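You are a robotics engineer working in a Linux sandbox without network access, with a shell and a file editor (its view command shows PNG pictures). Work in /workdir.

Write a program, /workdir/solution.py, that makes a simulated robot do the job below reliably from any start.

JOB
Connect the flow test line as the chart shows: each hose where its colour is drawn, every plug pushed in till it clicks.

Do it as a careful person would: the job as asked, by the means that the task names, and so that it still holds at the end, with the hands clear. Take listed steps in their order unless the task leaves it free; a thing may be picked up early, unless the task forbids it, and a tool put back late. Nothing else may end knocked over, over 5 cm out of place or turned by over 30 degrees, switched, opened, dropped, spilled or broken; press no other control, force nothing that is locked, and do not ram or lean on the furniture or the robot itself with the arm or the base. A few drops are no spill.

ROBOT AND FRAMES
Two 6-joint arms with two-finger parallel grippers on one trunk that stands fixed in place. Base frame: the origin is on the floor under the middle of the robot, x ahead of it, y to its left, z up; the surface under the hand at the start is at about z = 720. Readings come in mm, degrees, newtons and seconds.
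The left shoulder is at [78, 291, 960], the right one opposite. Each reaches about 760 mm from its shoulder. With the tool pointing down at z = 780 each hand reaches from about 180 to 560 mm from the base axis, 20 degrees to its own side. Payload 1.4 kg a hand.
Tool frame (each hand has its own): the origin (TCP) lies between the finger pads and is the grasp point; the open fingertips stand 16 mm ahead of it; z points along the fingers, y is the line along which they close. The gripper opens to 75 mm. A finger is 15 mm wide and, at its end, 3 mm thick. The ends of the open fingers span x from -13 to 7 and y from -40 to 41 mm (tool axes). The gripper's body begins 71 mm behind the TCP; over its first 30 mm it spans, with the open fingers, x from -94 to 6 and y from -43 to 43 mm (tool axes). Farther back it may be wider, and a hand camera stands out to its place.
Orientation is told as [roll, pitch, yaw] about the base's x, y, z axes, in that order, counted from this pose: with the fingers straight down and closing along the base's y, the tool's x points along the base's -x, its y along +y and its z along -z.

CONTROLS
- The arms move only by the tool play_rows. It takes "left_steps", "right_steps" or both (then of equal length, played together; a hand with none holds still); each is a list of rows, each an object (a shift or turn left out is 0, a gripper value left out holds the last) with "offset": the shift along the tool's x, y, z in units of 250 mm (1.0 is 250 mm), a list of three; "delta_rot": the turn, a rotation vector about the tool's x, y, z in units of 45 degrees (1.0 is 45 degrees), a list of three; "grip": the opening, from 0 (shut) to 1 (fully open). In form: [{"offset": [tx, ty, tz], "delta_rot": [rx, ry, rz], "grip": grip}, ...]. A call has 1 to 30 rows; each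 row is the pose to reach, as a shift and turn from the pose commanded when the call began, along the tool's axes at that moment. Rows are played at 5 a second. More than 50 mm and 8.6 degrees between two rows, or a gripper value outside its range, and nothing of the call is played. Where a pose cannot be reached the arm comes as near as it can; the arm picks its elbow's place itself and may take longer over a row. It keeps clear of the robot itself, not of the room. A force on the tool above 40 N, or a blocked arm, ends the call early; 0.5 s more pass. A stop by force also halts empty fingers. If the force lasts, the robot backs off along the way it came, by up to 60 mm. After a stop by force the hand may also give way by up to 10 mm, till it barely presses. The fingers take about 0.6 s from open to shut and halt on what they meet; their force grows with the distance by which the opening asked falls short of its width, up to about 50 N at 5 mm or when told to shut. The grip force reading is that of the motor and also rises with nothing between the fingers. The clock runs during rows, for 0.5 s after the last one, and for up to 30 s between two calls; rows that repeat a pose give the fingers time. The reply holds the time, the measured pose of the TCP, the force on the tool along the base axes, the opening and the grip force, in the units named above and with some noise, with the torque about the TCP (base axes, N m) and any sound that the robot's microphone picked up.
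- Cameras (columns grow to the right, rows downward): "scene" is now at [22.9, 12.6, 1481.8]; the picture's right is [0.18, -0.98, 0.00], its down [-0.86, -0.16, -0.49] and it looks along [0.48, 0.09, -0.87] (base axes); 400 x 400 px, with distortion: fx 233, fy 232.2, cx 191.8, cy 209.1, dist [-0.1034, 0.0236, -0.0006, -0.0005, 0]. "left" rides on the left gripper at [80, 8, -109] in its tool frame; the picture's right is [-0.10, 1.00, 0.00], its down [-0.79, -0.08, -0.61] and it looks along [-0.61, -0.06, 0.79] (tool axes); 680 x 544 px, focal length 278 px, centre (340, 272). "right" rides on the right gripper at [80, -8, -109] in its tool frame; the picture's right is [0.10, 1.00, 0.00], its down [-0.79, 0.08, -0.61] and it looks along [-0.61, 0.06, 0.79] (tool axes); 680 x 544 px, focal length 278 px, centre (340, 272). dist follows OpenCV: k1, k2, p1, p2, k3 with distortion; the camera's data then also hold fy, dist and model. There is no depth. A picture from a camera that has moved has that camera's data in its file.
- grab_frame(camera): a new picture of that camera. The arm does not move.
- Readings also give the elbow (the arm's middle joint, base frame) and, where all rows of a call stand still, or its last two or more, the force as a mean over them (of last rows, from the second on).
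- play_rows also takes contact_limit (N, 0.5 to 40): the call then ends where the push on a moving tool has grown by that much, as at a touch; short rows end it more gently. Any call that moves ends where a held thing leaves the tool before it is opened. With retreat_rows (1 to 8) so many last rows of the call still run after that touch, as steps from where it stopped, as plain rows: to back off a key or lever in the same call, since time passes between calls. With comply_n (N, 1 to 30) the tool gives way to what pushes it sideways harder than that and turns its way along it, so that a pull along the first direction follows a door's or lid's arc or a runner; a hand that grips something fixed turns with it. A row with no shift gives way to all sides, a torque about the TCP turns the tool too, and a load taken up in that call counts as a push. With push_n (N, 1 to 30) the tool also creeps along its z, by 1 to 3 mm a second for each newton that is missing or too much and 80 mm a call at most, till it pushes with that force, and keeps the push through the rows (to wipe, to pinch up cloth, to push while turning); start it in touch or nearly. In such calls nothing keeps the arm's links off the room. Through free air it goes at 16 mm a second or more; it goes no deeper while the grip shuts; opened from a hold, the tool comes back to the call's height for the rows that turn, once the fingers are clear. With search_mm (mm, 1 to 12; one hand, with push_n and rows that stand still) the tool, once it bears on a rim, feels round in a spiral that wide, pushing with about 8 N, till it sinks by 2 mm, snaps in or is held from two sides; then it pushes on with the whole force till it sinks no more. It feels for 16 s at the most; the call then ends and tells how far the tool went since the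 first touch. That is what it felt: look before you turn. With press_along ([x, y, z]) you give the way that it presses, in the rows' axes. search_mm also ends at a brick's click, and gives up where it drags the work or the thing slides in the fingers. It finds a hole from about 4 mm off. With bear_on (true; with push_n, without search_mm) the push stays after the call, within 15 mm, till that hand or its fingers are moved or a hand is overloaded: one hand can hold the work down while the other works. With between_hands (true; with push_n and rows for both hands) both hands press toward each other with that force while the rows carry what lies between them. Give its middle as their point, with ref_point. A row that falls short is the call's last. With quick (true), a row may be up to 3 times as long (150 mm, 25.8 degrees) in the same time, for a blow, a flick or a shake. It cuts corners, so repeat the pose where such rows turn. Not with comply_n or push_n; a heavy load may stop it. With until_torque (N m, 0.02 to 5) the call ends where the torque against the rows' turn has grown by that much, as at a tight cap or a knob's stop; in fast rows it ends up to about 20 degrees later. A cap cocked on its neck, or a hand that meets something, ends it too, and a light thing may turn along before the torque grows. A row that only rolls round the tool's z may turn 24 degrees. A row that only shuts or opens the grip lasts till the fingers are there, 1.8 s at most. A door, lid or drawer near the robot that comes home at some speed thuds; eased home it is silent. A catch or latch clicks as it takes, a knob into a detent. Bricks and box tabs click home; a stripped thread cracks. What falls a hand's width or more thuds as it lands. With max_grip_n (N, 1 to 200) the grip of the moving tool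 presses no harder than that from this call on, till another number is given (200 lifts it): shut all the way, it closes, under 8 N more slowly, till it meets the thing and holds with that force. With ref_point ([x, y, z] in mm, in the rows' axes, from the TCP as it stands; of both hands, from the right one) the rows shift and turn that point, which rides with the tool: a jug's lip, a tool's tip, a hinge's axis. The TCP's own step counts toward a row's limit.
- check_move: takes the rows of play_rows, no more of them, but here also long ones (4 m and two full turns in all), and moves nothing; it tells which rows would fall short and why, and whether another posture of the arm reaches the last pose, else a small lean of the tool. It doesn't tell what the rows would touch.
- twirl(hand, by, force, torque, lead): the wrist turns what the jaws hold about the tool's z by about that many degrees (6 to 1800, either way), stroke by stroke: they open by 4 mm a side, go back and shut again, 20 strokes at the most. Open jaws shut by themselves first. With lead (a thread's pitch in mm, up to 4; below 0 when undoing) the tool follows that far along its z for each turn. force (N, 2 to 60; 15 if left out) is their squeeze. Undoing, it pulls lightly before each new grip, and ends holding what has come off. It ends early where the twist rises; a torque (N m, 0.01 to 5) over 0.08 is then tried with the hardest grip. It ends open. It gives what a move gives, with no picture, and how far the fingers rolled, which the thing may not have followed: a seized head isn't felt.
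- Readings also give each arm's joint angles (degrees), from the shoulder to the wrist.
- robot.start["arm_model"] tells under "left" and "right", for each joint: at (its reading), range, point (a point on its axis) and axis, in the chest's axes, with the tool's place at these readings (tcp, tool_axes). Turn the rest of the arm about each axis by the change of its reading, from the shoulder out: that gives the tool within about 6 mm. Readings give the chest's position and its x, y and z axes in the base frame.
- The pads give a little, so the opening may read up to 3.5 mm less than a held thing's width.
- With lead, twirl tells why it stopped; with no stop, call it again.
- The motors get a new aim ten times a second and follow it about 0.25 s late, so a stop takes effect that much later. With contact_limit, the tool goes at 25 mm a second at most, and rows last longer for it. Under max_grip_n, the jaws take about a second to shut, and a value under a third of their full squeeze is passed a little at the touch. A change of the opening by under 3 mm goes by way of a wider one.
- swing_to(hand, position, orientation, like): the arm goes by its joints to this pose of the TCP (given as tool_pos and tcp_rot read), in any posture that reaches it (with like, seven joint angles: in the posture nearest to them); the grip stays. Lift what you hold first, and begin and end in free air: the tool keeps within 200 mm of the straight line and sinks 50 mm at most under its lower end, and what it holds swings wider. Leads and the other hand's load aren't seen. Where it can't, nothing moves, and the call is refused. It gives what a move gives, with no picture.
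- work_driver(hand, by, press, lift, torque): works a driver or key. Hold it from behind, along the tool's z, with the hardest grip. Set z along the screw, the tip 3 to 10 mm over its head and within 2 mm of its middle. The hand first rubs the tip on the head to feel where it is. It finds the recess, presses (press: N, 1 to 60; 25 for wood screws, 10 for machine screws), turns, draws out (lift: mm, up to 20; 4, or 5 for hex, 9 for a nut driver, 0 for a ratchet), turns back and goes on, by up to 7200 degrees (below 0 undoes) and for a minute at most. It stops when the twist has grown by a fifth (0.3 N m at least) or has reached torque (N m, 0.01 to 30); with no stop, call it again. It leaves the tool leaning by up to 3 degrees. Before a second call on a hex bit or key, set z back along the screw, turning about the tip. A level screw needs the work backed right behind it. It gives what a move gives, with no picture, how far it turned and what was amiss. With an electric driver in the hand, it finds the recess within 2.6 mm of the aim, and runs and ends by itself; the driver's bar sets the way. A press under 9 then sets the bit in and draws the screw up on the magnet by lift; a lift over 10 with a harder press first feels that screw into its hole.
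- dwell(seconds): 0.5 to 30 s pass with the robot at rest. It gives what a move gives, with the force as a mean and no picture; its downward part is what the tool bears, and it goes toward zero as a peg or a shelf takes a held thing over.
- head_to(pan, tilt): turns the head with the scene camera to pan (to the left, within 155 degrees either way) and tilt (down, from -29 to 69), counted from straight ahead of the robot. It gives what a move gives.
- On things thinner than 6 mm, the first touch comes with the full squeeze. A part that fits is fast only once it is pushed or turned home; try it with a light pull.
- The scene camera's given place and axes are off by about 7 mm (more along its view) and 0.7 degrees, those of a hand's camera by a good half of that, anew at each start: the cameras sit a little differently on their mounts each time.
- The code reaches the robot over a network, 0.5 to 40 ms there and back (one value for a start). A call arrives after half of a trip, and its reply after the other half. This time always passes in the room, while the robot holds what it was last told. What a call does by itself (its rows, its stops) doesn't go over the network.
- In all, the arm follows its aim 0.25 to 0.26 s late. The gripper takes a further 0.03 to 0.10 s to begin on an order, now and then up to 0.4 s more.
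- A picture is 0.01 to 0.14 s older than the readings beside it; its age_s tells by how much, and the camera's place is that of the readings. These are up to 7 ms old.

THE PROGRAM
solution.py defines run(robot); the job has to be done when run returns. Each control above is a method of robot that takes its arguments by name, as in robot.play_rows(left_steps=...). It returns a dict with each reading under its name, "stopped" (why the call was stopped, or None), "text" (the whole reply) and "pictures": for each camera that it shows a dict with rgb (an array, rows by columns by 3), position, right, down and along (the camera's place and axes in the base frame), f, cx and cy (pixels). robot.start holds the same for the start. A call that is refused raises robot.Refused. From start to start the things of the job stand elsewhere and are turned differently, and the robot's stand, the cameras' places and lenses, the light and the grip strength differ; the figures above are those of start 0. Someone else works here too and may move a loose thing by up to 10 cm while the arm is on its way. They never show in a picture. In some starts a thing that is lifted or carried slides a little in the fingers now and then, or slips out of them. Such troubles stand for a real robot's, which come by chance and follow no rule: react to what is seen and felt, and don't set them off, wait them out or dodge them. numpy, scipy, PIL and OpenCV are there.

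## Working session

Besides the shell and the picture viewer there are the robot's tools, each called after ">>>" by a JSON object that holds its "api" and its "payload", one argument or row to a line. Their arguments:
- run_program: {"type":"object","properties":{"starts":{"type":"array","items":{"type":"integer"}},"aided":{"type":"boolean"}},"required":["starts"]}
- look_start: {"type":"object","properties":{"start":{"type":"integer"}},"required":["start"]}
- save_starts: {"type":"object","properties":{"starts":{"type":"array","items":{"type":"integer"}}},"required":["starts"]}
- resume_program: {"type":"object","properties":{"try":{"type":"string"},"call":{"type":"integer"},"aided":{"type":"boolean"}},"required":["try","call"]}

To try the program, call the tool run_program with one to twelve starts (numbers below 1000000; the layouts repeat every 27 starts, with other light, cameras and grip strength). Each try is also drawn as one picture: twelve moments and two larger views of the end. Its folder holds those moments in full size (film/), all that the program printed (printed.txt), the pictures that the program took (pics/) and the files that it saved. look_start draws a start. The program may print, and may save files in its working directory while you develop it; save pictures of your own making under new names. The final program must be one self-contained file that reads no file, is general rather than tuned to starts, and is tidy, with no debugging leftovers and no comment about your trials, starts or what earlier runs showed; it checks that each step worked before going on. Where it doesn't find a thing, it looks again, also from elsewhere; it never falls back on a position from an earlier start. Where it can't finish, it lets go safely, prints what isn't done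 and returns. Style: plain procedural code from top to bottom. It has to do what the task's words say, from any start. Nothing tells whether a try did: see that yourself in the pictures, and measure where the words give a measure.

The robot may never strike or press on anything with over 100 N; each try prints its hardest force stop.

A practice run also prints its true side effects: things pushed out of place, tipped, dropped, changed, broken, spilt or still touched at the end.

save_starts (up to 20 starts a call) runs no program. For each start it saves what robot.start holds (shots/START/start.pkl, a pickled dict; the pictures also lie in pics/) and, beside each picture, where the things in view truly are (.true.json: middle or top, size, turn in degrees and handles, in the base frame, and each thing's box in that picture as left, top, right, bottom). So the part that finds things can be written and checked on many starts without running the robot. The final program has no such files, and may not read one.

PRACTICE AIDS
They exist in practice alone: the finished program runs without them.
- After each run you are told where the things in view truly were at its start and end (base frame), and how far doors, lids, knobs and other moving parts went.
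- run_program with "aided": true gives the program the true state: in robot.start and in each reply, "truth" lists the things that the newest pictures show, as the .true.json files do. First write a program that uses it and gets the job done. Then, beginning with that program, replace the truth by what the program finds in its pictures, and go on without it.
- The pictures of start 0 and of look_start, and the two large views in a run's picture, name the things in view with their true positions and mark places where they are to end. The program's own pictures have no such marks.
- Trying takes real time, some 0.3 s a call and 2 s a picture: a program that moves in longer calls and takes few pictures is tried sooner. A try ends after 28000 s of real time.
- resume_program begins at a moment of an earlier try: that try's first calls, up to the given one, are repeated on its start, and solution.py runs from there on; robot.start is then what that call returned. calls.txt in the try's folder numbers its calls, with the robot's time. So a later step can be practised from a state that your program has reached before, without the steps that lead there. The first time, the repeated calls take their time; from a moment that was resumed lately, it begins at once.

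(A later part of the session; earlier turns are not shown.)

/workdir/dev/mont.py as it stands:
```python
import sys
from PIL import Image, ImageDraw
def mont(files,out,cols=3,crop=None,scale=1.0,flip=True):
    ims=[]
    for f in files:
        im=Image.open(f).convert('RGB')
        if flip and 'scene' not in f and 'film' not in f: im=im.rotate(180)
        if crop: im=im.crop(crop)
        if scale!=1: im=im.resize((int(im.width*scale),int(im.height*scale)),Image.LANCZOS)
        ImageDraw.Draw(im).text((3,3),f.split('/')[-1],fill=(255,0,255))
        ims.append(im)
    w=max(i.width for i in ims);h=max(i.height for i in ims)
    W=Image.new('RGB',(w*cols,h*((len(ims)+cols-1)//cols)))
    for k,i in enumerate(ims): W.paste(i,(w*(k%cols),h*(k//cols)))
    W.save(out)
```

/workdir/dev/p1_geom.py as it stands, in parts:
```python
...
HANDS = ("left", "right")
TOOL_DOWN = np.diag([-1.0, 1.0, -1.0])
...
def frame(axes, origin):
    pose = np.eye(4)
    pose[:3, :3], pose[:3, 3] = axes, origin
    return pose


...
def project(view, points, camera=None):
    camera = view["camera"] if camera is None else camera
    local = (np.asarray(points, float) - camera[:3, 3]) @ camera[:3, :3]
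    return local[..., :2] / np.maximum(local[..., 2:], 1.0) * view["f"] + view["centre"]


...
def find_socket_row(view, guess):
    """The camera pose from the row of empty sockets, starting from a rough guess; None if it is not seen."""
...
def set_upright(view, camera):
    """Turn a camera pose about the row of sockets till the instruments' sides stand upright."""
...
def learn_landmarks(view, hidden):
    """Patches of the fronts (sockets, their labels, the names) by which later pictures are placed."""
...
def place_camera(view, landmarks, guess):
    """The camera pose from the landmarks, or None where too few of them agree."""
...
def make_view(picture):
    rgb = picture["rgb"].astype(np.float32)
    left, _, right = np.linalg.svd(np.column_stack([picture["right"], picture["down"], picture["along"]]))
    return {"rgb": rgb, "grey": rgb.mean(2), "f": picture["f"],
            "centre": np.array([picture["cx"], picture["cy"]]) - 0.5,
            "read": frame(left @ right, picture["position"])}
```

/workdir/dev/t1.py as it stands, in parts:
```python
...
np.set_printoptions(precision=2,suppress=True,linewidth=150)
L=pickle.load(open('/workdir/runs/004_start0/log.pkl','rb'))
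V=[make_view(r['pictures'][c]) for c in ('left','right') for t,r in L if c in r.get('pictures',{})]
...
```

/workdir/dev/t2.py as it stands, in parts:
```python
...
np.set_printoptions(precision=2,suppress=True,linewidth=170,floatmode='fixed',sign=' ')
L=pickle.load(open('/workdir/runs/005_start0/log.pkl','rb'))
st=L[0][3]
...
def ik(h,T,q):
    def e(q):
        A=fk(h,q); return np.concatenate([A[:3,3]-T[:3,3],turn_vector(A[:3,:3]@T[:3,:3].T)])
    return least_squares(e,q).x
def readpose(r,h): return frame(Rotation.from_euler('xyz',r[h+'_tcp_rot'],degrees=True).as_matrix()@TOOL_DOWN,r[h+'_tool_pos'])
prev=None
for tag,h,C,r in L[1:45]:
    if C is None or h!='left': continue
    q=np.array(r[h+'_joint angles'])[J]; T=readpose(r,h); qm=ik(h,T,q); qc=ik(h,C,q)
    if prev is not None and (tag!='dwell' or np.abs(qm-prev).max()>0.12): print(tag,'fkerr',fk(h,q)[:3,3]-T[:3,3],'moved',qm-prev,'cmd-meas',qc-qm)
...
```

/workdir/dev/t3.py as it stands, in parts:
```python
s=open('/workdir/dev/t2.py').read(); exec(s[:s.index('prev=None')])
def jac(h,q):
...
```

>>> {"api": "run_program", "payload": {
  "starts": [0,4],
  "aided": true
}}

```text
start 0: the program ran to its end; ended at 75 s after 70 calls; force stops 0; side effects: none; picture: runs/006_start0/film.png
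truly, at the start (base frame, mm): red hose middle [320.0, 66.0, 727.0]; red hose plug middle [397.0, 124.0, 727.0], turned 136.0 degrees; red hose plug middle [413.0, 84.0, 729.0], turned 91.0 degrees; yellow hose middle [335.0, -124.0, 724.0]; yellow hose plug middle [419.0, -62.0, 727.0], turned -69.0 degrees; yellow hose plug middle [439.0, -114.0, 727.0], turned -69.0 degrees; blue hose middle [317.0, 229.0, 724.0]; blue hose plug middle [417.0, 268.0, 727.0], turned -80.0 degrees; blue hose plug middle [414.0, 221.0, 727.0], turned -78.0 degrees; green hose middle [324.0, -3.0, 724.0]; green hose plug middle [422.0, 34.0, 727.0], turned -85.0 degrees; green hose plug middle [427.0, -22.0, 727.0], turned -85.0 degrees; valve knob middle [345.0, 365.0, 730.0], turned -90.0 degrees; rotameter head middle [435.0, 390.0, 737.0], turned -90.0 degrees; guard sleeve middle [545.0, 380.0, 785.0], turned -90.0 degrees; poppet middle [525.0, -285.0, 731.0], turned -90.0 degrees
truly, at the end (base frame, mm): red hose middle [320.0, 66.0, 727.0]; red hose plug middle [397.0, 124.0, 727.0], turned 136.0 degrees; red hose plug middle [413.0, 84.0, 729.0], turned 91.0 degrees; yellow hose middle [335.0, -124.0, 724.0]; yellow hose plug middle [419.0, -62.0, 727.0], turned -69.0 degrees; yellow hose plug middle [439.0, -114.0, 727.0], turned -69.0 degrees; blue hose middle [317.0, 229.0, 724.0]; blue hose plug middle [417.0, 268.0, 727.0], turned -80.0 degrees; blue hose plug middle [414.0, 221.0, 727.0], turned -78.0 degrees; green hose middle [324.0, -3.0, 724.0]; green hose plug middle [422.0, 34.0, 727.0], turned -85.0 degrees; green hose plug middle [427.0, -22.0, 727.0], turned -85.0 degrees; poppet middle [525.0, -285.0, 731.0], turned -90.0 degrees; scrap tray middle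 [620.0, -320.0, 732.0], turned -90.0 degrees; range spring middle [535.0, -605.0, 740.0], turned -90.0 degrees
.23  0.55 -0.19  0.05 -0.14 -0.02] lag [-0.19 -0.97 -0.23 -0.48 -0.29 -0.40]
ramp -0.55 [-0.33  0.46 -0.42  0.14 -0.33 -0.18] lag [-0.22 -1.01 -0.13 -0.69 -0.22 -0.37]
ramp -0.68 [-0.39  0.14 -0.35 -0.61 -0.43 -0.44] lag [-0.29 -0.81 -0.33 -0.06 -0.24 -0.23]
ramp -0.80 [-0.34  0.02 -0.45 -0.50 -0.39 -0.37] lag [-0.46 -0.82 -0.35 -0.30 -0.41 -0.43]
ramp -0.93 [-0.57 -0.20 -0.57 -0.62 -0.61 -0.64] lag [-0.36 -0.73 -0.35 -0.30 -0.32 -0.29]
dither fast [-0.16 -0.35 -0.15  0.12 -0.04 -0.09] [-2.00 -0.13 -3.23]
dither fast [-0.12 -0.27  0.31 -0.31  0.02 -0.04] [-0.39 -1.03 -1.17]
dither fast [ 0.04  0.00 -0.29 -0.09  0.05  0.11] [-1.82  1.49 -1.64]
dither fast [ 0.10 -0.17 -0.27 -0.13 -0.12 -0.15] [-1.92  2.50 -2.81]
dither fast [ 0.16 -0.50 -0.18  0.28  0.01  0.02] [-0.89  2.18 -4.30]
dither slow [ 0.02  0.01 -0.41 -0.10 -0.08 -0.05] [-2.48  2.01 -2.11]
dither slow [ 0.07 -0.05 -0.50 -0.05  0.12  0.02] [-3.10  2.27 -3.02]
dither slow [-0.17 -0.29 -0.19  0.15 -0.11 -0.20] [-1.94 -0.14 -2.83]
dither slow [ 0.04 -0.05 -0.13  0.15  0.04 -0.10] [-0.32  0.39 -0.80]
dither slow [ 0.46 -0.12 -0.08 -0.31  0.34  0.21] [-0.44  3.71 -2.10]
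press -16 [-15.20  -0.20  23.90] [ 0.00  1.00 -0.66  0.54 -0.13 -0.20] [-6.0, 2.4, 2.3] [-0.08, -0.11, 0.1] None
press -12 [-12.40   0.60  21.30] [-0.01  0.69 -0.57  0.25 -0.21 -0.25] [-4.0, 2.3, 1.1] [-0.06, -0.11, 0.07] None
press -8 [-12.20   0.70  21.40] [-0.21  1.02 -0.71 -0.72 -0.12 -0.22] [-7.1, 2.6, 2.6] [-0.03, -0.13, 0.1] None
press -4 [-12.00   0.70  21.60] [-0.46  1.38 -1.01 -1.42 -0.23 -0.25] [-9.8, 4.8, 5.2] [-0.06, -0.16, 0.06] None
press 0 [-11.60   0.80  21.80] [-0.66  1.59 -0.78 -2.88 -0.21 -0.21] [-10.2, 2.7, 6.0] [-0.05, -0.18, 0.09] None
press 4 [-11.30   0.80  21.90] [-0.90  1.83 -0.81 -3.91 -0.25 -0.03] [-12.7, 4.1, 7.1] [-0.08, -0.19, 0.12] None
press 8 [-11.00   0.90  22.10] [-1.12  2.09 -0.85 -4.94 -0.32  0.02] [-14.4, 4.8, 8.0] [-0.08, -0.18, 0.12] None
press 12 [-11.50  -0.10  18.50] [-1.33  1.90 -1.08 -5.37  0.07 -0.14] [-13.6, 3.8, 7.2] [0.0, -0.42, -0.06] None
press 16 [-11.80  -0.70  17.20] [-1.53  2.04 -1.31 -6.06  0.33 -0.27] [-17.7, 5.3, 8.3] [-0.29, -0.79, 0.02] None
press 20 [-12.10  -0.30  17.00] [-1.78  2.26 -1.40 -7.16  0.16 -0.25] [-19.4, 4.9, 9.6] [-0.28, -0.94, 0.0] None
press 24 [-12.60   0.00  16.90] [-1.94  2.56 -1.59 -8.19  0.34 -0.27] [-23.4, 6.7, 12.3] [-0.3, -1.07, 0.1] None
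press 28 [-13.10   0.20  17.10] [-2.16  2.87 -1.77 -9.23  0.29 -0.43] [-25.1, 7.1, 11.4] [-0.29, -1.21, 0.07] None

start 4: the program ran to its end; ended at 75 s after 72 calls; force stops 0; side effects: none; picture: runs/006_start4/film.png
truly, at the start (base frame, mm): red hose middle [289.0, 46.0, 724.0]; red hose plug middle [381.0, 94.0, 727.0], turned -78.0 degrees; red hose plug middle [393.0, 39.0, 727.0], turned -78.0 degrees; yellow hose middle [243.0, -137.0, 724.0]; yellow hose plug middle [345.0, -114.0, 727.0], turned -93.0 degrees; yellow hose plug middle [342.0, -170.0, 727.0], turned -92.0 degrees; blue hose middle [317.0, 180.0, 724.0]; blue hose plug middle [421.0, 196.0, 727.0], turned -97.0 degrees; blue hose plug middle [414.0, 140.0, 727.0], turned -97.0 degrees; green hose middle [272.0, -41.0, 724.0]; green hose plug middle [373.0, -12.0, 727.0], turned -90.0 degrees; green hose plug middle [373.0, -68.0, 727.0], turned -90.0 degrees; valve knob middle [295.0, 315.0, 730.0], turned -90.0 degrees; rotameter head middle [385.0, 340.0, 737.0], turned -90.0 degrees; guard sleeve middle [495.0, 330.0, 785.0], turned -90.0 degrees; poppet middle [475.0, -335.0, 731.0], turned -90.0 degrees
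truly, at the end (base frame, mm): red hose middle [289.0, 46.0, 724.0]; red hose plug middle [381.0, 94.0, 727.0], turned -78.0 degrees; red hose plug middle [393.0, 39.0, 727.0], turned -78.0 degrees; yellow hose middle [243.0, -137.0, 724.0]; yellow hose plug middle [345.0, -114.0, 727.0], turned -93.0 degrees; yellow hose plug middle [342.0, -170.0, 727.0], turned -92.0 degrees; blue hose middle [317.0, 180.0, 724.0]; blue hose plug middle [421.0, 196.0, 727.0], turned -97.0 degrees; blue hose plug middle [414.0, 140.0, 727.0], turned -97.0 degrees; green hose middle [272.0, -41.0, 724.0]; green hose plug middle [373.0, -12.0, 727.0], turned -90.0 degrees; green hose plug middle [373.0, -68.0, 727.0], turned -90.0 degrees; poppet middle [475.0, -335.0, 731.0], turned -90.0 degrees; valve knob middle [295.0, 315.0, 730.0], turned -90.0 degrees; scrap tray middle [570.0, -370.0, 732.0], turned -90.0 degrees; range spring middle [485.0, -655.0, 740.0], turned -90.0 degrees
-0.03 -0.11] lag [-0.19 -1.10 -0.15 -0.10 -0.52 -0.44]
ramp -0.68 [-0.37  0.58 -0.47 -0.54 -0.03 -0.48] lag [-0.30 -1.25 -0.20 -0.13 -0.64 -0.20]
ramp -0.80 [-0.51  0.41 -0.52 -0.64 -0.08 -0.50] lag [-0.29 -1.21 -0.28 -0.16 -0.72 -0.30]
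ramp -0.93 [-0.72  0.11 -0.55 -0.81 -0.55 -0.89] lag [-0.20 -1.03 -0.38 -0.11 -0.38 -0.03]
dither fast [ 0.11 -0.21  0.03 -0.43  0.09 -0.13] [-1.16  1.82 -2.24]
dither fast [ 0.31 -0.23 -0.21 -0.05  0.16 -0.03] [-0.49  3.23 -2.96]
dither fast [-0.04 -0.17 -0.18  0.03 -0.05 -0.18] [-1.37  0.84 -2.10]
dither fast [ 0.16 -0.12 -0.15 -0.08  0.04  0.01] [-0.60  2.16 -1.79]
dither fast [ 0.11 -0.35  0.24 -0.15  0.11  0.07] [ 0.33  0.49 -1.83]
dither slow [-0.07 -0.24  0.29 -0.55 -0.10 -0.39] [-0.77  0.06 -1.24]
dither slow [ 0.03 -0.54 -0.48  0.29 -0.07 -0.20] [-2.67  2.97 -5.71]
dither slow [ 0.03  0.01 -0.51  0.37  0.23  0.14] [-1.72  1.25 -1.93]
dither slow [-0.02 -0.26  0.53 -0.59 -0.12 -0.38] [ 0.49 -0.56 -0.38]
dither slow [ 0.11 -0.05  0.00 -0.45  0.03 -0.15] [-0.90  1.76 -1.16]
press -16 [-15.00  -2.70  23.90] [-0.31  0.68  0.03 -0.03 -0.54 -0.58] [-4.0, 3.4, 1.6] [-0.03, -0.08, 0.08] None
press -12 [-11.90  -1.90  22.00] [-0.34  0.46  0.04 -0.18 -0.67 -0.63] [-3.7, 2.5, 1.4] [-0.06, -0.05, 0.05] None
press -8 [-11.20  -1.80  21.90] [-0.56  0.70 -0.13 -0.83 -0.54 -0.53] [-4.8, 4.3, 2.5] [-0.06, -0.12, 0.09] None
press -4 [-11.00  -1.90  21.90] [-0.83  0.96 -0.23 -1.71 -0.45 -0.59] [-6.9, 3.1, 3.3] [-0.05, -0.14, 0.1] None
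press 0 [-10.60  -1.90  22.20] [-1.00  1.27 -0.32 -2.59 -0.10 -0.32] [-5.4, 1.1, 4.6] [0.01, -0.05, 0.11] None
press 4 [-10.60  -2.00  21.00] [-1.23  1.44 -0.66 -3.00  0.15 -0.27] [-10.2, 4.0, 5.4] [-0.08, -0.18, 0.13] None
press 8 [-10.30  -2.00  20.70] [-1.40  1.68 -0.83 -3.73  0.48 -0.18] [-11.1, 4.5, 7.2] [-0.04, -0.18, 0.09] None
press 12 [-10.20  -2.20  20.00] [-1.62  1.84 -0.97 -4.47  0.72 -0.23] [-12.5, 3.1, 6.8] [0.0, -0.57, 0.14] None
press 16 [-10.20  -1.90  19.80] [-1.89  2.12 -1.27 -5.13  0.63 -0.46] [-15.3, 4.7, 8.6] [-0.1, -0.79, 0.12] None
press 20 [-10.40  -1.40  19.20] [-2.21  2.27 -1.41 -6.03  0.41 -0.63] [-21.5, 7.0, 9.6] [-0.08, -0.91, 0.23] None
press 24 [-10.80  -1.00  19.30] [-2.46  2.65 -1.80 -6.70  0.48 -0.66] [-18.4, 5.0, 9.7] [-0.08, -0.92, 0.22] None
press 28 [-10.90  -0.60  19.30] [-2.74  2.84 -1.82 -7.78  0.36 -0.71] [-20.9, 4.6, 11.3] [-0.12, -1.08, 0.23] None
press 32 [-11.40  -0.10  19.20] [-3.02  3.05 -1.89 -8.89  0.32 -0.67] [-22.2, 4.6, 12.4] [-0.13, -1.2, 0.25] None
```

```bash
cd /workdir; for d in $(ls -d runs/* | tail -2); do echo $d; cat $d/printed.txt; done
```

```text
runs/006_start0
ramp 0.20 [ 0.32 -0.25  0.15  0.60  0.46  0.42] lag [-0.12  0.45  0.05 -0.40 -0.26 -0.22]
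ramp 0.33 [ 0.54 -0.27  0.24  0.54  0.50  0.37] lag [-0.21  0.59  0.09 -0.22 -0.18 -0.04]
ramp 0.45 [ 0.49 -0.14  0.24  0.49  0.43  0.36] lag [-0.04  0.59  0.21 -0.04  0.02  0.09]
ramp 0.57 [ 0.43 -0.16  0.42  0.41  0.35  0.35] lag [ 0.14  0.74  0.15  0.17  0.23  0.23]
ramp 0.70 [ 0.61  0.02  0.38  0.57  0.45  0.36] lag [ 0.09  0.68  0.32  0.13  0.25  0.34]
ramp 0.82 [ 0.58  0.05  0.68  0.69  0.41  0.35] lag [ 0.25  0.77  0.15  0.14  0.42  0.47]
ramp 0.95 [ 0.90  0.29  0.79  0.60  0.86  0.69] lag [ 0.05  0.66  0.16  0.35  0.09  0.26]
ramp 1.07 [ 0.93  0.43  0.87  0.87  0.89  0.67] lag [ 0.14  0.65  0.20  0.20  0.19  0.40]
ramp 1.20 [ 1.04  0.41  1.24  0.81  0.98  0.78] lag [ 0.16  0.79 -0.04  0.39  0.22  0.42]
ramp 1.32 [ 1.13  0.53  1.18  1.86  1.01  1.17] lag [ 0.19  0.80  0.14 -0.54  0.32  0.15]
ramp 1.45 [ 1.29  0.74  1.18  1.70  1.09  1.31] lag [ 0.16  0.71  0.27 -0.25  0.36  0.14]
ramp 1.57 [ 1.40  0.83  1.44  1.52  1.17  1.30] lag [ 0.18  0.74  0.13  0.06  0.40  0.27]
ramp 1.70 [ 1.59  0.97  1.48  1.41  1.47  1.55] lag [ 0.11  0.73  0.22  0.29  0.23  0.15]
ramp 1.82 [ 1.54  0.92  1.93  1.30  1.37  1.46] lag [ 0.29  0.91 -0.11  0.52  0.46  0.36]
ramp 1.95 [ 1.59  1.00  1.80  1.62  1.39  1.60] lag [ 0.36  0.95  0.15  0.33  0.56  0.35]
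ramp 2.08 [ 1.86  1.36  1.97  2.11  1.89  1.94] lag [ 0.21  0.71  0.11 -0.03  0.18  0.13]
ramp 2.20 [ 2.05  1.44  2.19  2.11  2.00  1.96] lag [ 0.15  0.76  0.01  0.09  0.20  0.24]
ramp 1.70 [ 1.82  1.45  2.12  2.14  1.73  2.00] lag [-0.12  0.25 -0.42 -0.44 -0.03 -0.30]
ramp 1.57 [ 1.82  1.48  2.13  1.90  1.79  2.01] lag [-0.25  0.10 -0.55 -0.33 -0.21 -0.44]
ramp 1.45 [ 1.76  1.45  1.90  1.93  1.64  1.64] lag [-0.31  0.00 -0.45 -0.48 -0.19 -0.19]
ramp 1.32 [ 1.60  1.41  1.85  1.78  1.45  1.59] lag [-0.28 -0.08 -0.52 -0.46 -0.12 -0.26]
ramp 1.20 [ 1.59  1.45  1.77  1.20  1.39  1.59] lag [-0.39 -0.25 -0.57  0.00 -0.19 -0.39]
ramp 1.07 [ 1.38  1.46  1.53  1.32  1.43  1.55] lag [-0.30 -0.38 -0.46 -0.25 -0.36 -0.48]
ramp 0.95 [ 1.14  1.43  1.20  1.04  0.96  1.21] lag [-0.19 -0.48 -0.25 -0.09 -0.01 -0.26]
ramp 0.82 [ 1.07  1.43  0.91  1.24  1.03  1.21] lag [-0.25 -0.61 -0.08 -0.42 -0.20 -0.38]
ramp 0.70 [ 1.01  1.40  0.95  0.84  0.97  1.17] lag [-0.31 -0.70 -0.25 -0.14 -0.27 -0.47]
ramp 0.57 [ 0.83  1.45  0.97  0.71  0.88  1.01] lag [-0.25 -0.87 -0.40 -0.14 -0.30 -0.44]
ramp 0.45 [ 0.75  1.43  0.79  0.83  0.75  0.69] lag [-0.30 -0.98 -0.34 -0.38 -0.30 -0.24]
ramp 0.32 [ 0.52  1.38  0.62  0.82  0.54  0.73] lag [-0.19 -1.05 -0.29 -0.50 -0.21 -0.41]
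ramp 0.20 [ 0.39  1.15  0.56  0.03  0.34  0.33] lag [-0.19 -0.95 -0.36  0.17 -0.14 -0.13]
ramp 0.07 [ 0.37  1.17  0.52  0.09  0.39  0.39] lag [-0.29 -1.09 -0.44 -0.01 -0.31 -0.32]
ramp -0.05 [ 0.27  1.00  0.14  0.02  0.37  0.33] lag [-0.32 -1.05 -0.19 -0.07 -0.42 -0.38]
ramp -0.18 [ 0.10  0.73  0.09  0.08  0.11 -0.04] lag [-0.28 -0.91 -0.26 -0.25 -0.29 -0.13]
ramp -0.30 [-0.00  0.73 -0.11  0.03  0.08 -0.07] lag [-0.30 -1.03 -0.19 -0.33 -0.38 -0.23]
ramp -0.43 [-0.23  0.55 -0.19  0.05 -0.14 -0.02] lag [-0.19 -0.97 -0.23 -0.48 -0.29 -0.40]
ramp -0.55 [-0.33  0.46 -0.42  0.14 -0.33 -0.18] lag [-0.22 -1.01 -0.13 -0.69 -0.22 -0.37]
ramp -0.68 [-0.39  0.14 -0.35 -0.61 -0.43 -0.44] lag [-0.29 -0.81 -0.33 -0.06 -0.24 -0.23]
ramp -0.80 [-0.34  0.02 -0.45 -0.50 -0.39 -0.37] lag [-0.46 -0.82 -0.35 -0.30 -0.41 -0.43]
ramp -0.93 [-0.57 -0.20 -0.57 -0.62 -0.61 -0.64] lag [-0.36 -0.73 -0.35 -0.30 -0.32 -0.29]
dither fast [-0.16 -0.35 -0.15  0.12 -0.04 -0.09] [-2.00 -0.13 -3.23]
dither fast [-0.12 -0.27  0.31 -0.31  0.02 -0.04] [-0.39 -1.03 -1.17]
dither fast [ 0.04  0.00 -0.29 -0.09  0.05  0.11] [-1.82  1.49 -1.64]
dither fast [ 0.10 -0.17 -0.27 -0.13 -0.12 -0.15] [-1.92  2.50 -2.81]
dither fast [ 0.16 -0.50 -0.18  0.28  0.01  0.02] [-0.89  2.18 -4.30]
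dither slow [ 0.02  0.01 -0.41 -0.10 -0.08 -0.05] [-2.48  2.01 -2.11]
dither slow [ 0.07 -0.05 -0.50 -0.05  0.12  0.02] [-3.10  2.27 -3.02]
dither slow [-0.17 -0.29 -0.19  0.15 -0.11 -0.20] [-1.94 -0.14 -2.83]
dither slow [ 0.04 -0.05 -0.13  0.15  0.04 -0.10] [-0.32  0.39 -0.80]
dither slow [ 0.46 -0.12 -0.08 -0.31  0.34  0.21] [-0.44  3.71 -2.10]
press -16 [-15.20  -0.20  23.90] [ 0.00  1.00 -0.66  0.54 -0.13 -0.20] [-6.0, 2.4, 2.3] [-0.08, -0.11, 0.1] None
press -12 [-12.40   0.60  21.30] [-0.01  0.69 -0.57  0.25 -0.21 -0.25] [-4.0, 2.3, 1.1] [-0.06, -0.11, 0.07] None
press -8 [-12.20   0.70  21.40] [-0.21  1.02 -0.71 -0.72 -0.12 -0.22] [-7.1, 2.6, 2.6] [-0.03, -0.13, 0.1] None
press -4 [-12.00   0.70  21.60] [-0.46  1.38 -1.01 -1.42 -0.23 -0.25] [-9.8, 4.8, 5.2] [-0.06, -0.16, 0.06] None
press 0 [-11.60   0.80  21.80] [-0.66  1.59 -0.78 -2.88 -0.21 -0.21] [-10.2, 2.7, 6.0] [-0.05, -0.18, 0.09] None
press 4 [-11.30   0.80  21.90] [-0.90  1.83 -0.81 -3.91 -0.25 -0.03] [-12.7, 4.1, 7.1] [-0.08, -0.19, 0.12] None
press 8 [-11.00   0.90  22.10] [-1.12  2.09 -0.85 -4.94 -0.32  0.02] [-14.4, 4.8, 8.0] [-0.08, -0.18, 0.12] None
press 12 [-11.50  -0.10  18.50] [-1.33  1.90 -1.08 -5.37  0.07 -0.14] [-13.6, 3.8, 7.2] [0.0, -0.42, -0.06] None
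press 16 [-11.80  -0.70  17.20] [-1.53  2.04 -1.31 -6.06  0.33 -0.27] [-17.7, 5.3, 8.3] [-0.29, -0.79, 0.02] None
press 20 [-12.10  -0.30  17.00] [-1.78  2.26 -1.40 -7.16  0.16 -0.25] [-19.4, 4.9, 9.6] [-0.28, -0.94, 0.0] None
press 24 [-12.60   0.00  16.90] [-1.94  2.56 -1.59 -8.19  0.34 -0.27] [-23.4, 6.7, 12.3] [-0.3, -1.07, 0.1] None
press 28 [-13.10   0.20  17.10] [-2.16  2.87 -1.77 -9.23  0.29 -0.43] [-25.1, 7.1, 11.4] [-0.29, -1.21, 0.07] None
runs/006_start4
ramp 0.20 [ 0.18 -0.39  0.49  0.00  0.12  0.33] lag [ 0.02  0.59 -0.29  0.20  0.08 -0.13]
ramp 0.33 [ 0.31 -0.32  0.49  0.10  0.16  0.43] lag [ 0.01  0.64 -0.17  0.23  0.16 -0.11]
ramp 0.45 [ 0.40 -0.18  0.40  0.33  0.18  0.40] lag [ 0.05  0.63  0.05  0.12  0.27  0.05]
ramp 0.57 [ 0.45 -0.19  0.46  0.27  0.15  0.36] lag [ 0.12  0.76  0.12  0.31  0.42  0.21]
ramp 0.70 [ 0.53  0.09  0.54  0.16  0.30  0.54] lag [ 0.17  0.61  0.16  0.54  0.40  0.16]
ramp 0.82 [ 0.54  0.25  0.61  0.91  0.31  0.54] lag [ 0.28  0.57  0.21 -0.08  0.52  0.28]
ramp 0.95 [ 0.64  0.25  1.00  0.59  0.39  0.57] lag [ 0.31  0.70 -0.05  0.36  0.56  0.38]
ramp 1.07 [ 0.84  0.51  0.95  1.33  0.52  0.99] lag [ 0.24  0.57  0.13 -0.25  0.56  0.08]
ramp 1.20 [ 1.10  0.50  1.06  1.12  0.89  1.00] lag [ 0.10  0.70  0.14  0.08  0.31  0.20]
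ramp 1.32 [ 1.19  0.67  0.96  1.72  1.02  1.38] lag [ 0.13  0.66  0.36 -0.40  0.31 -0.05]
ramp 1.45 [ 1.25  0.73  1.08  1.55  1.03  1.27] lag [ 0.20  0.72  0.37 -0.10  0.42  0.18]
ramp 1.57 [ 1.30  0.71  1.62  1.43  1.01  1.33] lag [ 0.28  0.87 -0.05  0.15  0.56  0.24]
ramp 1.70 [ 1.29  0.83  1.70  1.45  0.95  1.26] lag [ 0.41  0.87  0.00  0.25  0.75  0.44]
ramp 1.82 [ 1.55  1.07  1.67  1.62  1.19  1.79] lag [ 0.28  0.76  0.16  0.20  0.63  0.03]
ramp 1.95 [ 1.72  1.28  1.58  1.94  1.40  1.74] lag [ 0.23  0.67  0.37  0.01  0.55  0.21]
ramp 2.08 [ 1.78  1.36  1.91  1.85  1.45  1.77] lag [ 0.30  0.72  0.16  0.23  0.63  0.31]
ramp 2.20 [ 1.99  1.52  2.02  2.18  1.63  2.12] lag [ 0.21  0.68  0.18  0.02  0.57  0.08]
ramp 1.70 [ 1.89  1.52  1.94  2.25  1.64  2.13] lag [-0.19  0.18 -0.24 -0.55  0.06 -0.43]
ramp 1.57 [ 1.76  1.46  1.88  2.07  1.60  2.13] lag [-0.19  0.11 -0.31 -0.49 -0.02 -0.55]
ramp 1.45 [ 1.67  1.50  1.40  1.81  1.62  1.75] lag [-0.22 -0.05  0.05 -0.36 -0.17 -0.30]
ramp 1.32 [ 1.64  1.53  1.30  1.86  1.60  1.72] lag [-0.31 -0.20  0.02 -0.53 -0.28 -0.39]
ramp 1.20 [ 1.61  1.52  1.32  1.64  1.68  1.68] lag [-0.41 -0.32 -0.12 -0.44 -0.48 -0.48]
ramp 1.07 [ 1.35  1.48  1.22  1.59  1.46  1.61] lag [-0.27 -0.40 -0.14 -0.52 -0.38 -0.54]
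ramp 0.95 [ 1.22  1.46  1.20  1.50  1.16  1.30] lag [-0.27 -0.51 -0.25 -0.55 -0.21 -0.35]
ramp 0.82 [ 1.00  1.55  0.75  1.52  1.11  1.13] lag [-0.18 -0.73  0.08 -0.70 -0.28 -0.31]
ramp 0.70 [ 0.97  1.51  0.66  1.52  1.12  1.13] lag [-0.27 -0.81  0.04 -0.82 -0.42 -0.43]
ramp 0.57 [ 0.87  1.49  0.74  0.49  0.96  0.77] lag [-0.29 -0.92 -0.17  0.09 -0.38 -0.19]
ramp 0.45 [ 0.75  1.43  0.74  0.45  0.84  0.79] lag [-0.30 -0.98 -0.29 -0.00 -0.39 -0.34]
ramp 0.32 [ 0.63  1.34  0.16  0.94  0.78  0.76] lag [-0.31 -1.01  0.17 -0.61 -0.45 -0.44]
ramp 0.20 [ 0.52  1.03  0.47 -0.22  0.56  0.38] lag [-0.32 -0.83 -0.27  0.42 -0.36 -0.18]
ramp 0.07 [ 0.31  1.06  0.39 -0.11  0.47  0.25] lag [-0.23 -0.99 -0.31  0.18 -0.39 -0.17]
ramp -0.05 [ 0.15  1.05  0.05  0.08  0.44  0.29] lag [-0.20 -1.10 -0.10 -0.13 -0.49 -0.34]
ramp -0.18 [ 0.08  0.76 -0.17 -0.18  0.18  0.03] lag [-0.26 -0.94 -0.01  0.00 -0.35 -0.21]
ramp -0.30 [-0.08  0.74 -0.13 -0.16  0.03 -0.08] lag [-0.22 -1.04 -0.17 -0.14 -0.33 -0.22]
ramp -0.43 [-0.16  0.57 -0.32 -0.48  0.06 -0.07] lag [-0.27 -0.99 -0.11  0.05 -0.48 -0.35]
ramp -0.55 [-0.36  0.55 -0.40 -0.45 -0.03 -0.11] lag [-0.19 -1.10 -0.15 -0.10 -0.52 -0.44]
ramp -0.68 [-0.37  0.58 -0.47 -0.54 -0.03 -0.48] lag [-0.30 -1.25 -0.20 -0.13 -0.64 -0.20]
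ramp -0.80 [-0.51  0.41 -0.52 -0.64 -0.08 -0.50] lag [-0.29 -1.21 -0.28 -0.16 -0.72 -0.30]
ramp -0.93 [-0.72  0.11 -0.55 -0.81 -0.55 -0.89] lag [-0.20 -1.03 -0.38 -0.11 -0.38 -0.03]
dither fast [ 0.11 -0.21  0.03 -0.43  0.09 -0.13] [-1.16  1.82 -2.24]
dither fast [ 0.31 -0.23 -0.21 -0.05  0.16 -0.03] [-0.49  3.23 -2.96]
dither fast [-0.04 -0.17 -0.18  0.03 -0.05 -0.18] [-1.37  0.84 -2.10]
dither fast [ 0.16 -0.12 -0.15 -0.08  0.04  0.01] [-0.60  2.16 -1.79]
dither fast [ 0.11 -0.35  0.24 -0.15  0.11  0.07] [ 0.33  0.49 -1.83]
dither slow [-0.07 -0.24  0.29 -0.55 -0.10 -0.39] [-0.77  0.06 -1.24]
dither slow [ 0.03 -0.54 -0.48  0.29 -0.07 -0.20] [-2.67  2.97 -5.71]
dither slow [ 0.03  0.01 -0.51  0.37  0.23  0.14] [-1.72  1.25 -1.93]
dither slow [-0.02 -0.26  0.53 -0.59 -0.12 -0.38] [ 0.49 -0.56 -0.38]
dither slow [ 0.11 -0.05  0.00 -0.45  0.03 -0.15] [-0.90  1.76 -1.16]
press -16 [-15.00  -2.70  23.90] [-0.31  0.68  0.03 -0.03 -0.54 -0.58] [-4.0, 3.4, 1.6] [-0.03, -0.08, 0.08] None
press -12 [-11.90  -1.90  22.00] [-0.34  0.46  0.04 -0.18 -0.67 -0.63] [-3.7, 2.5, 1.4] [-0.06, -0.05, 0.05] None
press -8 [-11.20  -1.80  21.90] [-0.56  0.70 -0.13 -0.83 -0.54 -0.53] [-4.8, 4.3, 2.5] [-0.06, -0.12, 0.09] None
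press -4 [-11.00  -1.90  21.90] [-0.83  0.96 -0.23 -1.71 -0.45 -0.59] [-6.9, 3.1, 3.3] [-0.05, -0.14, 0.1] None
press 0 [-10.60  -1.90  22.20] [-1.00  1.27 -0.32 -2.59 -0.10 -0.32] [-5.4, 1.1, 4.6] [0.01, -0.05, 0.11] None
press 4 [-10.60  -2.00  21.00] [-1.23  1.44 -0.66 -3.00  0.15 -0.27] [-10.2, 4.0, 5.4] [-0.08, -0.18, 0.13] None
press 8 [-10.30  -2.00  20.70] [-1.40  1.68 -0.83 -3.73  0.48 -0.18] [-11.1, 4.5, 7.2] [-0.04, -0.18, 0.09] None
press 12 [-10.20  -2.20  20.00] [-1.62  1.84 -0.97 -4.47  0.72 -0.23] [-12.5, 3.1, 6.8] [0.0, -0.57, 0.14] None
press 16 [-10.20  -1.90  19.80] [-1.89  2.12 -1.27 -5.13  0.63 -0.46] [-15.3, 4.7, 8.6] [-0.1, -0.79, 0.12] None
press 20 [-10.40  -1.40  19.20] [-2.21  2.27 -1.41 -6.03  0.41 -0.63] [-21.5, 7.0, 9.6] [-0.08, -0.91, 0.23] None
press 24 [-10.80  -1.00  19.30] [-2.46  2.65 -1.80 -6.70  0.48 -0.66] [-18.4, 5.0, 9.7] [-0.08, -0.92, 0.22] None
press 28 [-10.90  -0.60  19.30] [-2.74  2.84 -1.82 -7.78  0.36 -0.71] [-20.9, 4.6, 11.3] [-0.12, -1.08, 0.23] None
press 32 [-11.40  -0.10  19.20] [-3.02  3.05 -1.89 -8.89  0.32 -0.67] [-22.2, 4.6, 12.4] [-0.13, -1.2, 0.25] None
```

```bash
cd /workdir; cat > dev/t5.py <<'EOF'
import pickle
exec(open('/workdir/dev/p1_geom.py').read())
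np.set_printoptions(precision=2,suppress=True,linewidth=170,floatmode='fixed',sign=' ')
def readpose(r,h): return frame(Rotation.from_euler('xyz',r[h+'_tcp_rot'],degrees=True).as_matrix()@TOOL_DOWN,r[h+'_tool_pos'])
for d in ('006_start0','006_start4'):
    L=pickle.load(open(f'/workdir/runs/{d}/log.pkl','rb')); tag,h,C,r=L[-1]; print(readpose(r,h)[:3,3]-C[:3,3])
out=[]
for i in range(27):
    d=pickle.load(open(f'shots/{i}/start.pkl','rb'))
    for h in HANDS:
        v=make_view(d['pictures'][h]); M=np.linalg.inv(readpose(d,h))@v['read']
        if i<5: print(i,h,M[:3,3],M[:3,2],M[:3,0],d[h+'_finger_gap'])
        if i<9:
            for s in (1,-1):
                u=project(v,[6.5,39*s,16],M).astype(int); im=cv2.resize(d['pictures'][h]['rgb'][u[1]-20:u[1]+40,u[0]-25:u[0]+25],None,fx=4,fy=4,interpolation=cv2.INTER_CUBIC); cv2.circle(im,(100,80),3,(255,0,255),-1); out.append(im)
cv2.imwrite('pics/m.png',np.vstack([np.hstack(out[i:i+9]) for i in range(0,len(out),9)])[...,::-1])
from mont import *
import glob
mont(sorted(glob.glob('runs/006_start0/pics/*left.png'))[1:4],'pics/z.png')
EOF
python3 dev/t5.py
```

```text
[ 1.70  0.60 -4.80]
[-0.60  0.00 -6.20]
0 left [  80.33    7.20 -110.26] [-0.61 -0.06  0.79] [-0.10  1.00  0.00] 75.0
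0 right [  80.52   -7.64 -108.68] [-0.61  0.06  0.79] [ 0.10  1.00 -0.00] 75.0
1 left [  79.39    8.25 -110.39] [-0.61 -0.06  0.79] [-0.10  1.00 -0.00] 74.9
1 right [  79.87   -8.24 -109.24] [-0.61  0.06  0.79] [ 0.10  1.00  0.00] 74.9
2 left [  79.29    7.73 -110.10] [-0.61 -0.06  0.79] [-0.10  1.00  0.00] 74.9
2 right [  80.28   -8.40 -108.88] [-0.61  0.06  0.79] [ 0.10  1.00  0.00] 74.9
3 left [  80.38    6.96 -110.25] [-0.61 -0.06  0.79] [-0.10  1.00 -0.00] 75.0
3 right [  80.71   -7.75 -109.01] [-0.61  0.06  0.79] [ 0.10  1.00 -0.00] 75.0
4 left [  80.62    8.45 -109.98] [-0.61 -0.06  0.79] [-0.10  1.00 -0.00] 75.0
4 right [  80.08   -7.79 -109.49] [-0.61  0.06  0.79] [ 0.10  1.00 -0.00] 75.0
```

View /workdir/pics/m.png

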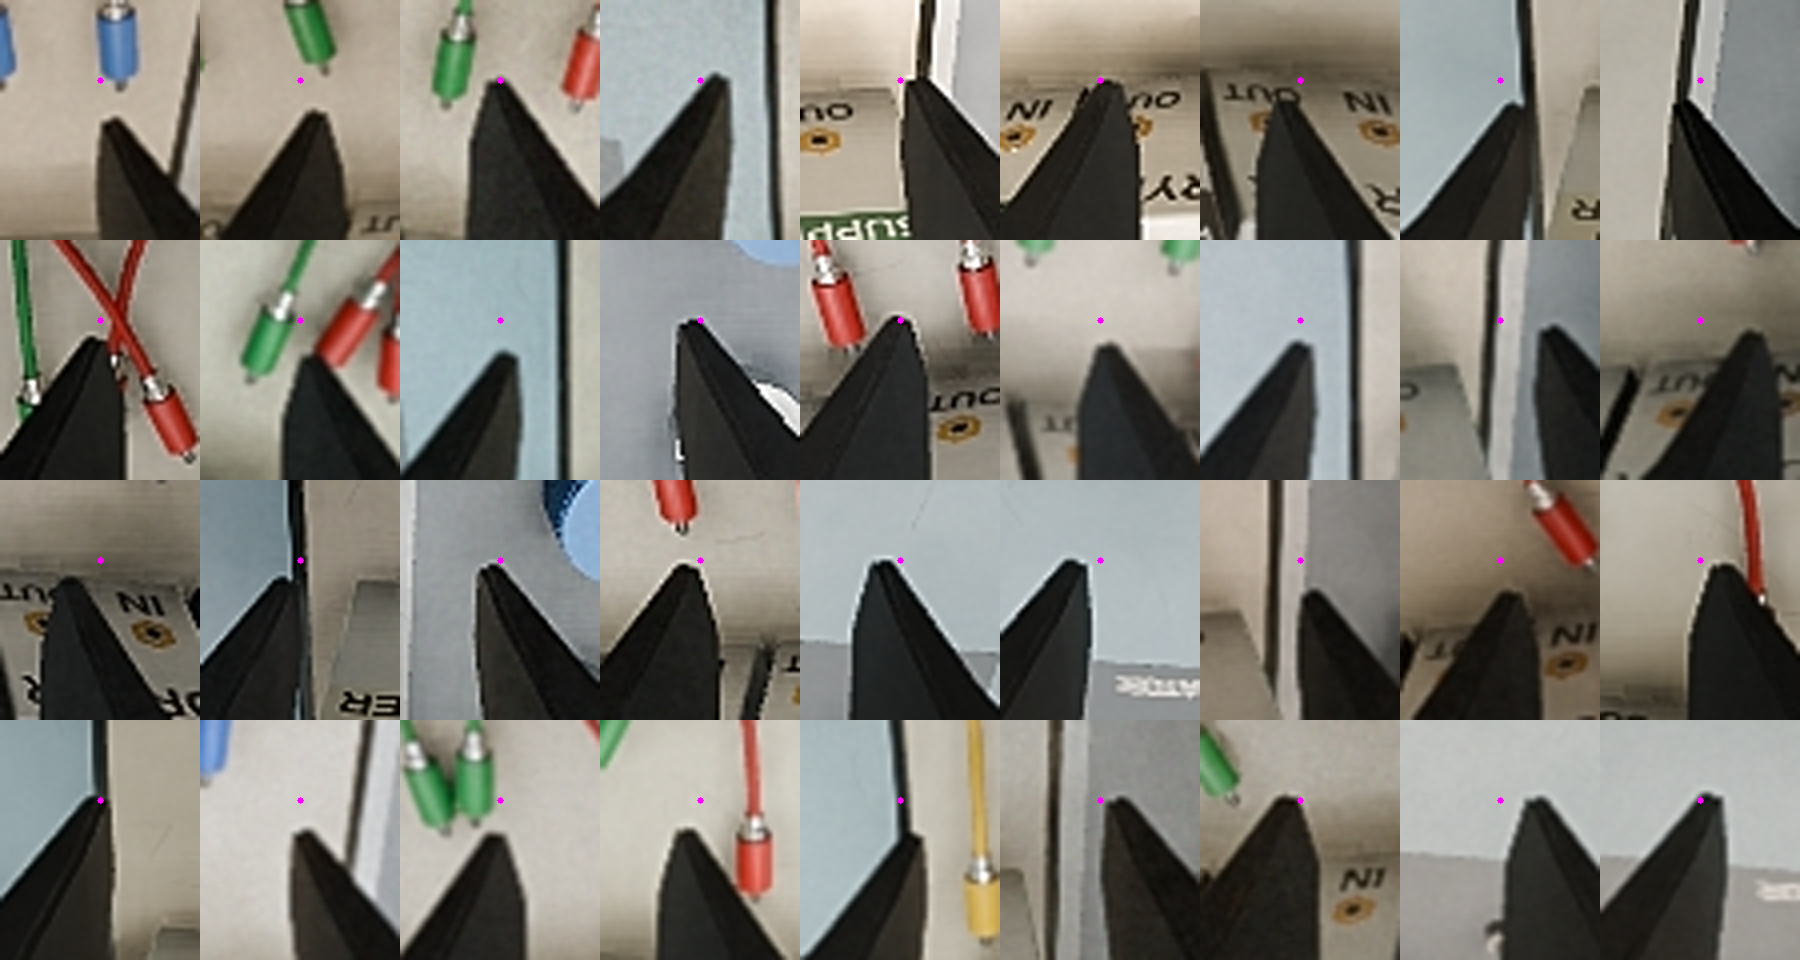

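View /workdir/pics/z.png

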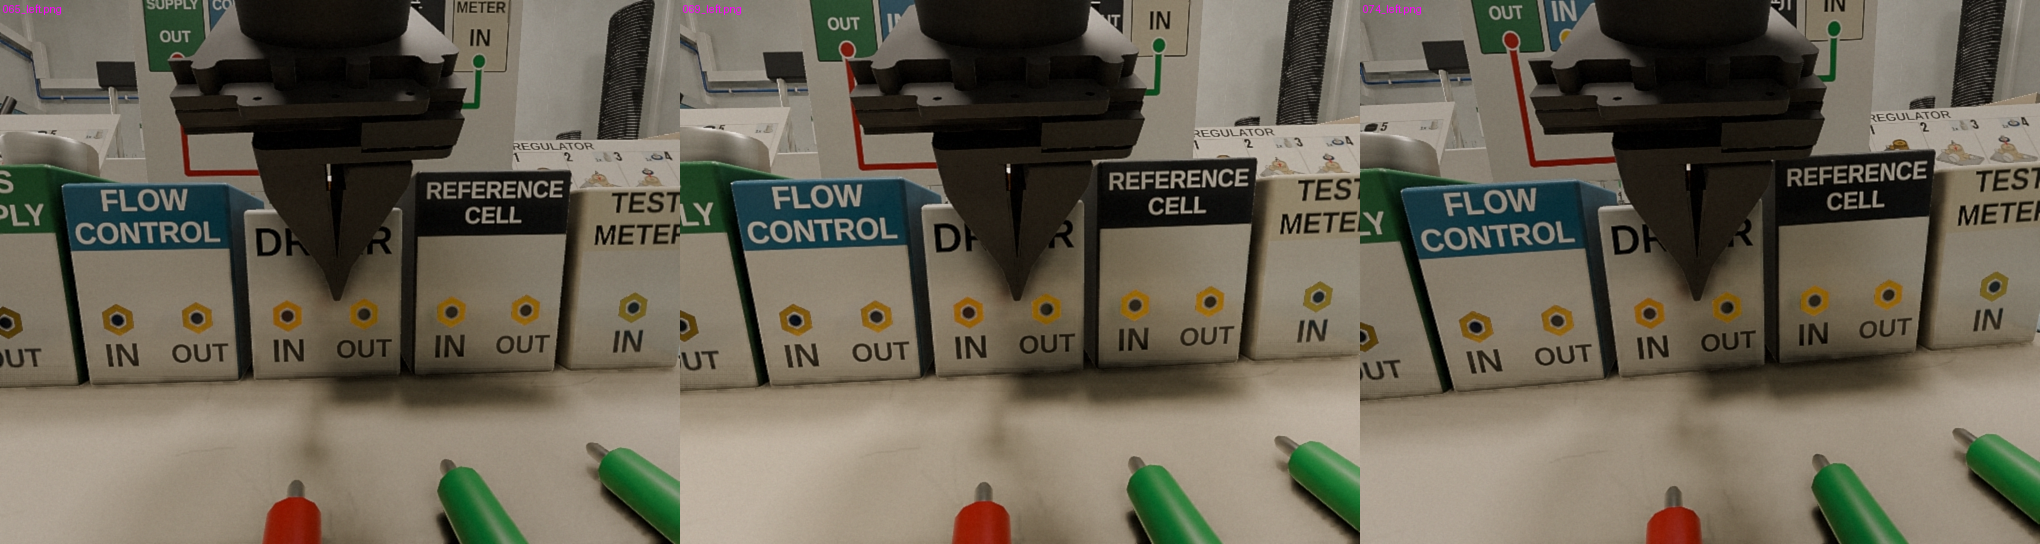

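```bash
cd /workdir; cat > dev/t6.py <<'EOF'
s=open('/workdir/dev/t2.py').read(); exec(s[:s.index('prev=None')])
L0=pickle.load(open('/workdir/runs/004_start0/log.pkl','rb'))
V=[make_view(r['pictures'][c]) for c in ('left',) for t,r in L0 if c in r.get('pictures',{})]
B=frame(np.eye(3),[-514,-77.5,-758])
V[6]['camera']=set_upright(V[6],find_socket_row(V[6],B@V[6]['read']))
hid=np.zeros((544,680),np.uint8); cv2.fillPoly(hid,[np.array([[330,235],[355,235],[440,380],[530,420],[530,544],[190,544],[190,400],[250,380]])],1)
lm=learn_landmarks(V[6],hid)
for d,O in (('005_start0',[514,77.5,758]),('006_start0',[514,77.5,758]),('006_start4',[464,27.5,758])):
    L=pickle.load(open(f'/workdir/runs/{d}/log.pkl','rb')); st=L[0][3]; B=frame(np.eye(3),-np.array(O)); h='left'
    M=np.linalg.inv(readpose(st,h))@make_view(st['pictures'][h])['read']
    print(d)
    for i,l in enumerate(L):
        if i==0 or (l[0]=='pic' and l[1]=='left'):
            r=L[max(i-1,0)][3]; v=make_view(l[3]['pictures'][h]); c=place_camera(v,lm,B@v['read'])
            if c is None: print('none'); continue
            q=np.array(r[h+'_joint angles'])[J]; qm=ik(h,readpose(r,h),q); T=np.linalg.inv(B)@c@np.linalg.inv(M); qt=ik(h,T,q)
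            print(v['dbg'],'true-read q',qt-qm,'xyz',T[:3,3]-readpose(r,h)[:3,3],'cmd-read',ik(h,L[i-1][2],q)-qm if i else '', (np.linalg.inv(readpose(r,h))@v['read'])[:3,3])
EOF
python3 dev/t6.py
```

```text
005_start0
(34, 34, 0.11) true-read q [ 0.80 -2.59  3.57 -3.07  0.54  3.38] xyz [-3.66 -3.14 -4.42] cmd-read  [  80.33    7.20 -110.26]
(48, 46, 0.05) true-read q [ 0.96 -1.21  3.18 -3.57  0.83  3.36] xyz [-4.30 -6.36 -1.80] cmd-read [-0.16  0.77 -0.51  0.28 -0.29 -0.40] [  79.59    6.95 -109.90]
(44, 44, 0.04) true-read q [ 0.68 -1.07  3.00 -3.49  0.78  3.33] xyz [-3.16 -4.38 -2.23] cmd-read [ 0.15 -0.71  0.29 -0.43 -0.11  0.15] [  79.47    6.74 -109.99]
(41, 40, 0.05) true-read q [ 0.96 -1.12  3.06 -3.45  0.78  3.39] xyz [-4.54 -6.18 -2.11] cmd-read [-0.15 -1.04  0.51 -0.49 -0.27 -0.33] [  79.85    6.76 -110.37]
(44, 43, 0.05) true-read q [ 0.65 -1.16  3.14 -3.58  0.75  3.34] xyz [-3.39 -4.11 -2.03] cmd-read [ 0.38 -0.19 -0.52  0.23  0.16  0.43] [  79.72    6.86 -110.36]
(43, 43, 0.05) true-read q [ 0.64 -1.15  3.12 -3.49  0.72  3.33] xyz [-3.50 -3.97 -2.30] cmd-read [ 0.29 -1.06 -0.68  0.46  0.14  0.39] [  79.52    7.23 -110.41]
(47, 45, 0.05) true-read q [ 0.63 -1.20  3.16 -3.53  0.73  3.29] xyz [-3.49 -3.90 -1.95] cmd-read [ 0.20  0.03  0.05 -0.46  0.14  0.29] [  80.01    7.27 -110.18]
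(44, 44, 0.05) true-read q [ 0.69 -1.20  3.17 -3.55  0.72  3.33] xyz [-3.68 -4.43 -1.97] cmd-read [ 0.00  0.67 -0.63 -0.01  0.04  0.10] [  79.88    7.19 -110.07]
(44, 44, 0.04) true-read q [ 0.95 -1.20  3.12 -3.49  0.75  3.40] xyz [-4.43 -6.35 -1.77] cmd-read [-0.19  0.31 -0.03 -0.33 -0.11 -0.27] [  79.81    7.11 -110.15]
(46, 44, 0.04) true-read q [ 0.73 -1.23  3.23 -3.62  0.70  3.29] xyz [-3.82 -4.76 -1.92] cmd-read [ 0.06  0.60 -0.52 -0.07  0.02  0.06] [  79.87    6.90 -110.29]
(44, 44, 0.05) true-read q [ 0.73 -1.22  3.15 -3.46  0.73  3.37] xyz [-3.89 -4.64 -1.81] cmd-read [ 0.05  0.15 -0.70  0.58  0.06  0.14] [  79.84    7.09 -110.39]
(46, 44, 0.05) true-read q [ 0.73 -1.24  3.17 -3.49  0.73  3.37] xyz [-3.88 -4.70 -1.73] cmd-read [ 0.05  0.57 -0.38 -0.16  0.06  0.14] [  79.84    7.09 -110.39]
006_start0
(34, 34, 0.11) true-read q [ 0.80 -2.59  3.57 -3.07  0.54  3.38] xyz [-3.66 -3.14 -4.42] cmd-read  [  80.33    7.20 -110.26]
(42, 42, 0.08) true-read q [ 1.03 -0.72  2.56 -3.33  0.90  3.37] xyz [-5.29 -6.59 -0.11] cmd-read [ 0.00  1.00 -0.66  0.54 -0.13 -0.20] [  79.67    6.98 -110.12]
(40, 40, 0.08) true-read q [ 1.04 -0.80  2.71 -3.35  0.86  3.31] xyz [-5.67 -6.62 -0.51] cmd-read [-0.46  1.38 -1.01 -1.42 -0.23 -0.25] [  79.58    6.96 -110.13]
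(41, 40, 0.08) true-read q [ 1.10 -1.01  2.93 -3.28  0.87  3.32] xyz [-6.46 -6.74 -0.49] cmd-read [-1.12  2.09 -0.85 -4.94 -0.32  0.02] [  79.66    7.01 -110.20]
(41, 40, 0.08) true-read q [ 1.13 -1.13  3.17 -3.40  0.77  3.24] xyz [-7.09 -6.96 -0.91] cmd-read [-1.78  2.26 -1.40 -7.16  0.16 -0.25] [  79.63    7.22 -110.03]
(40, 40, 0.07) true-read q [ 1.15 -1.27  3.28 -3.32  0.81  3.28] xyz [-7.36 -6.87 -0.72] cmd-read [-2.16  2.87 -1.77 -9.23  0.29 -0.43] [  79.25    7.22 -110.23]
006_start4
(30, 30, 0.12) true-read q [ 1.80 -1.57  2.41 -2.92  0.72  1.37] xyz [-1.78 -7.18 -4.44] cmd-read  [  80.62    8.45 -109.98]
(41, 41, 0.07) true-read q [ 1.57 -0.39  1.06 -1.69  1.44  0.63] xyz [-5.29 -7.78  1.93] cmd-read [-0.31  0.68  0.03 -0.03 -0.54 -0.58] [  79.71    8.35 -110.31]
(40, 40, 0.08) true-read q [ 1.59 -0.46  1.18 -1.68  1.41  0.56] xyz [-5.76 -7.76  1.76] cmd-read [-0.83  0.96 -0.23 -1.71 -0.45 -0.59] [  79.64    8.46 -110.28]
(41, 41, 0.07) true-read q [ 1.65 -0.53  1.31 -1.72  1.32  0.56] xyz [-6.40 -8.13  1.47] cmd-read [-1.40  1.68 -0.83 -3.73  0.48 -0.18] [  80.03    8.35 -110.35]
(42, 41, 0.06) true-read q [ 1.71 -0.71  1.62 -2.00  1.28  0.57] xyz [-6.93 -8.50  1.64] cmd-read [-2.21  2.27 -1.41 -6.03  0.41 -0.63] [  79.95    8.54 -110.28]
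(42, 41, 0.06) true-read q [ 1.77 -0.68  1.56 -1.73  1.32  0.64] xyz [-7.58 -8.49  1.10] cmd-read [-3.02  3.05 -1.89 -8.89  0.32 -0.67] [  79.94    8.46 -110.04]Traceback (most recent call last):
  File "/workdir/dev/t6.py", line 16, in <module>
    q=np.array(r[h+'_joint angles'])[J]; qm=ik(h,readpose(r,h),q); T=np.linalg.inv(B)@c@np.linalg.inv(M); qt=ik(h,T,q)
               ~^^^^^^^^^^^^^^^^^^^
KeyError: 'left_joint angles'
```

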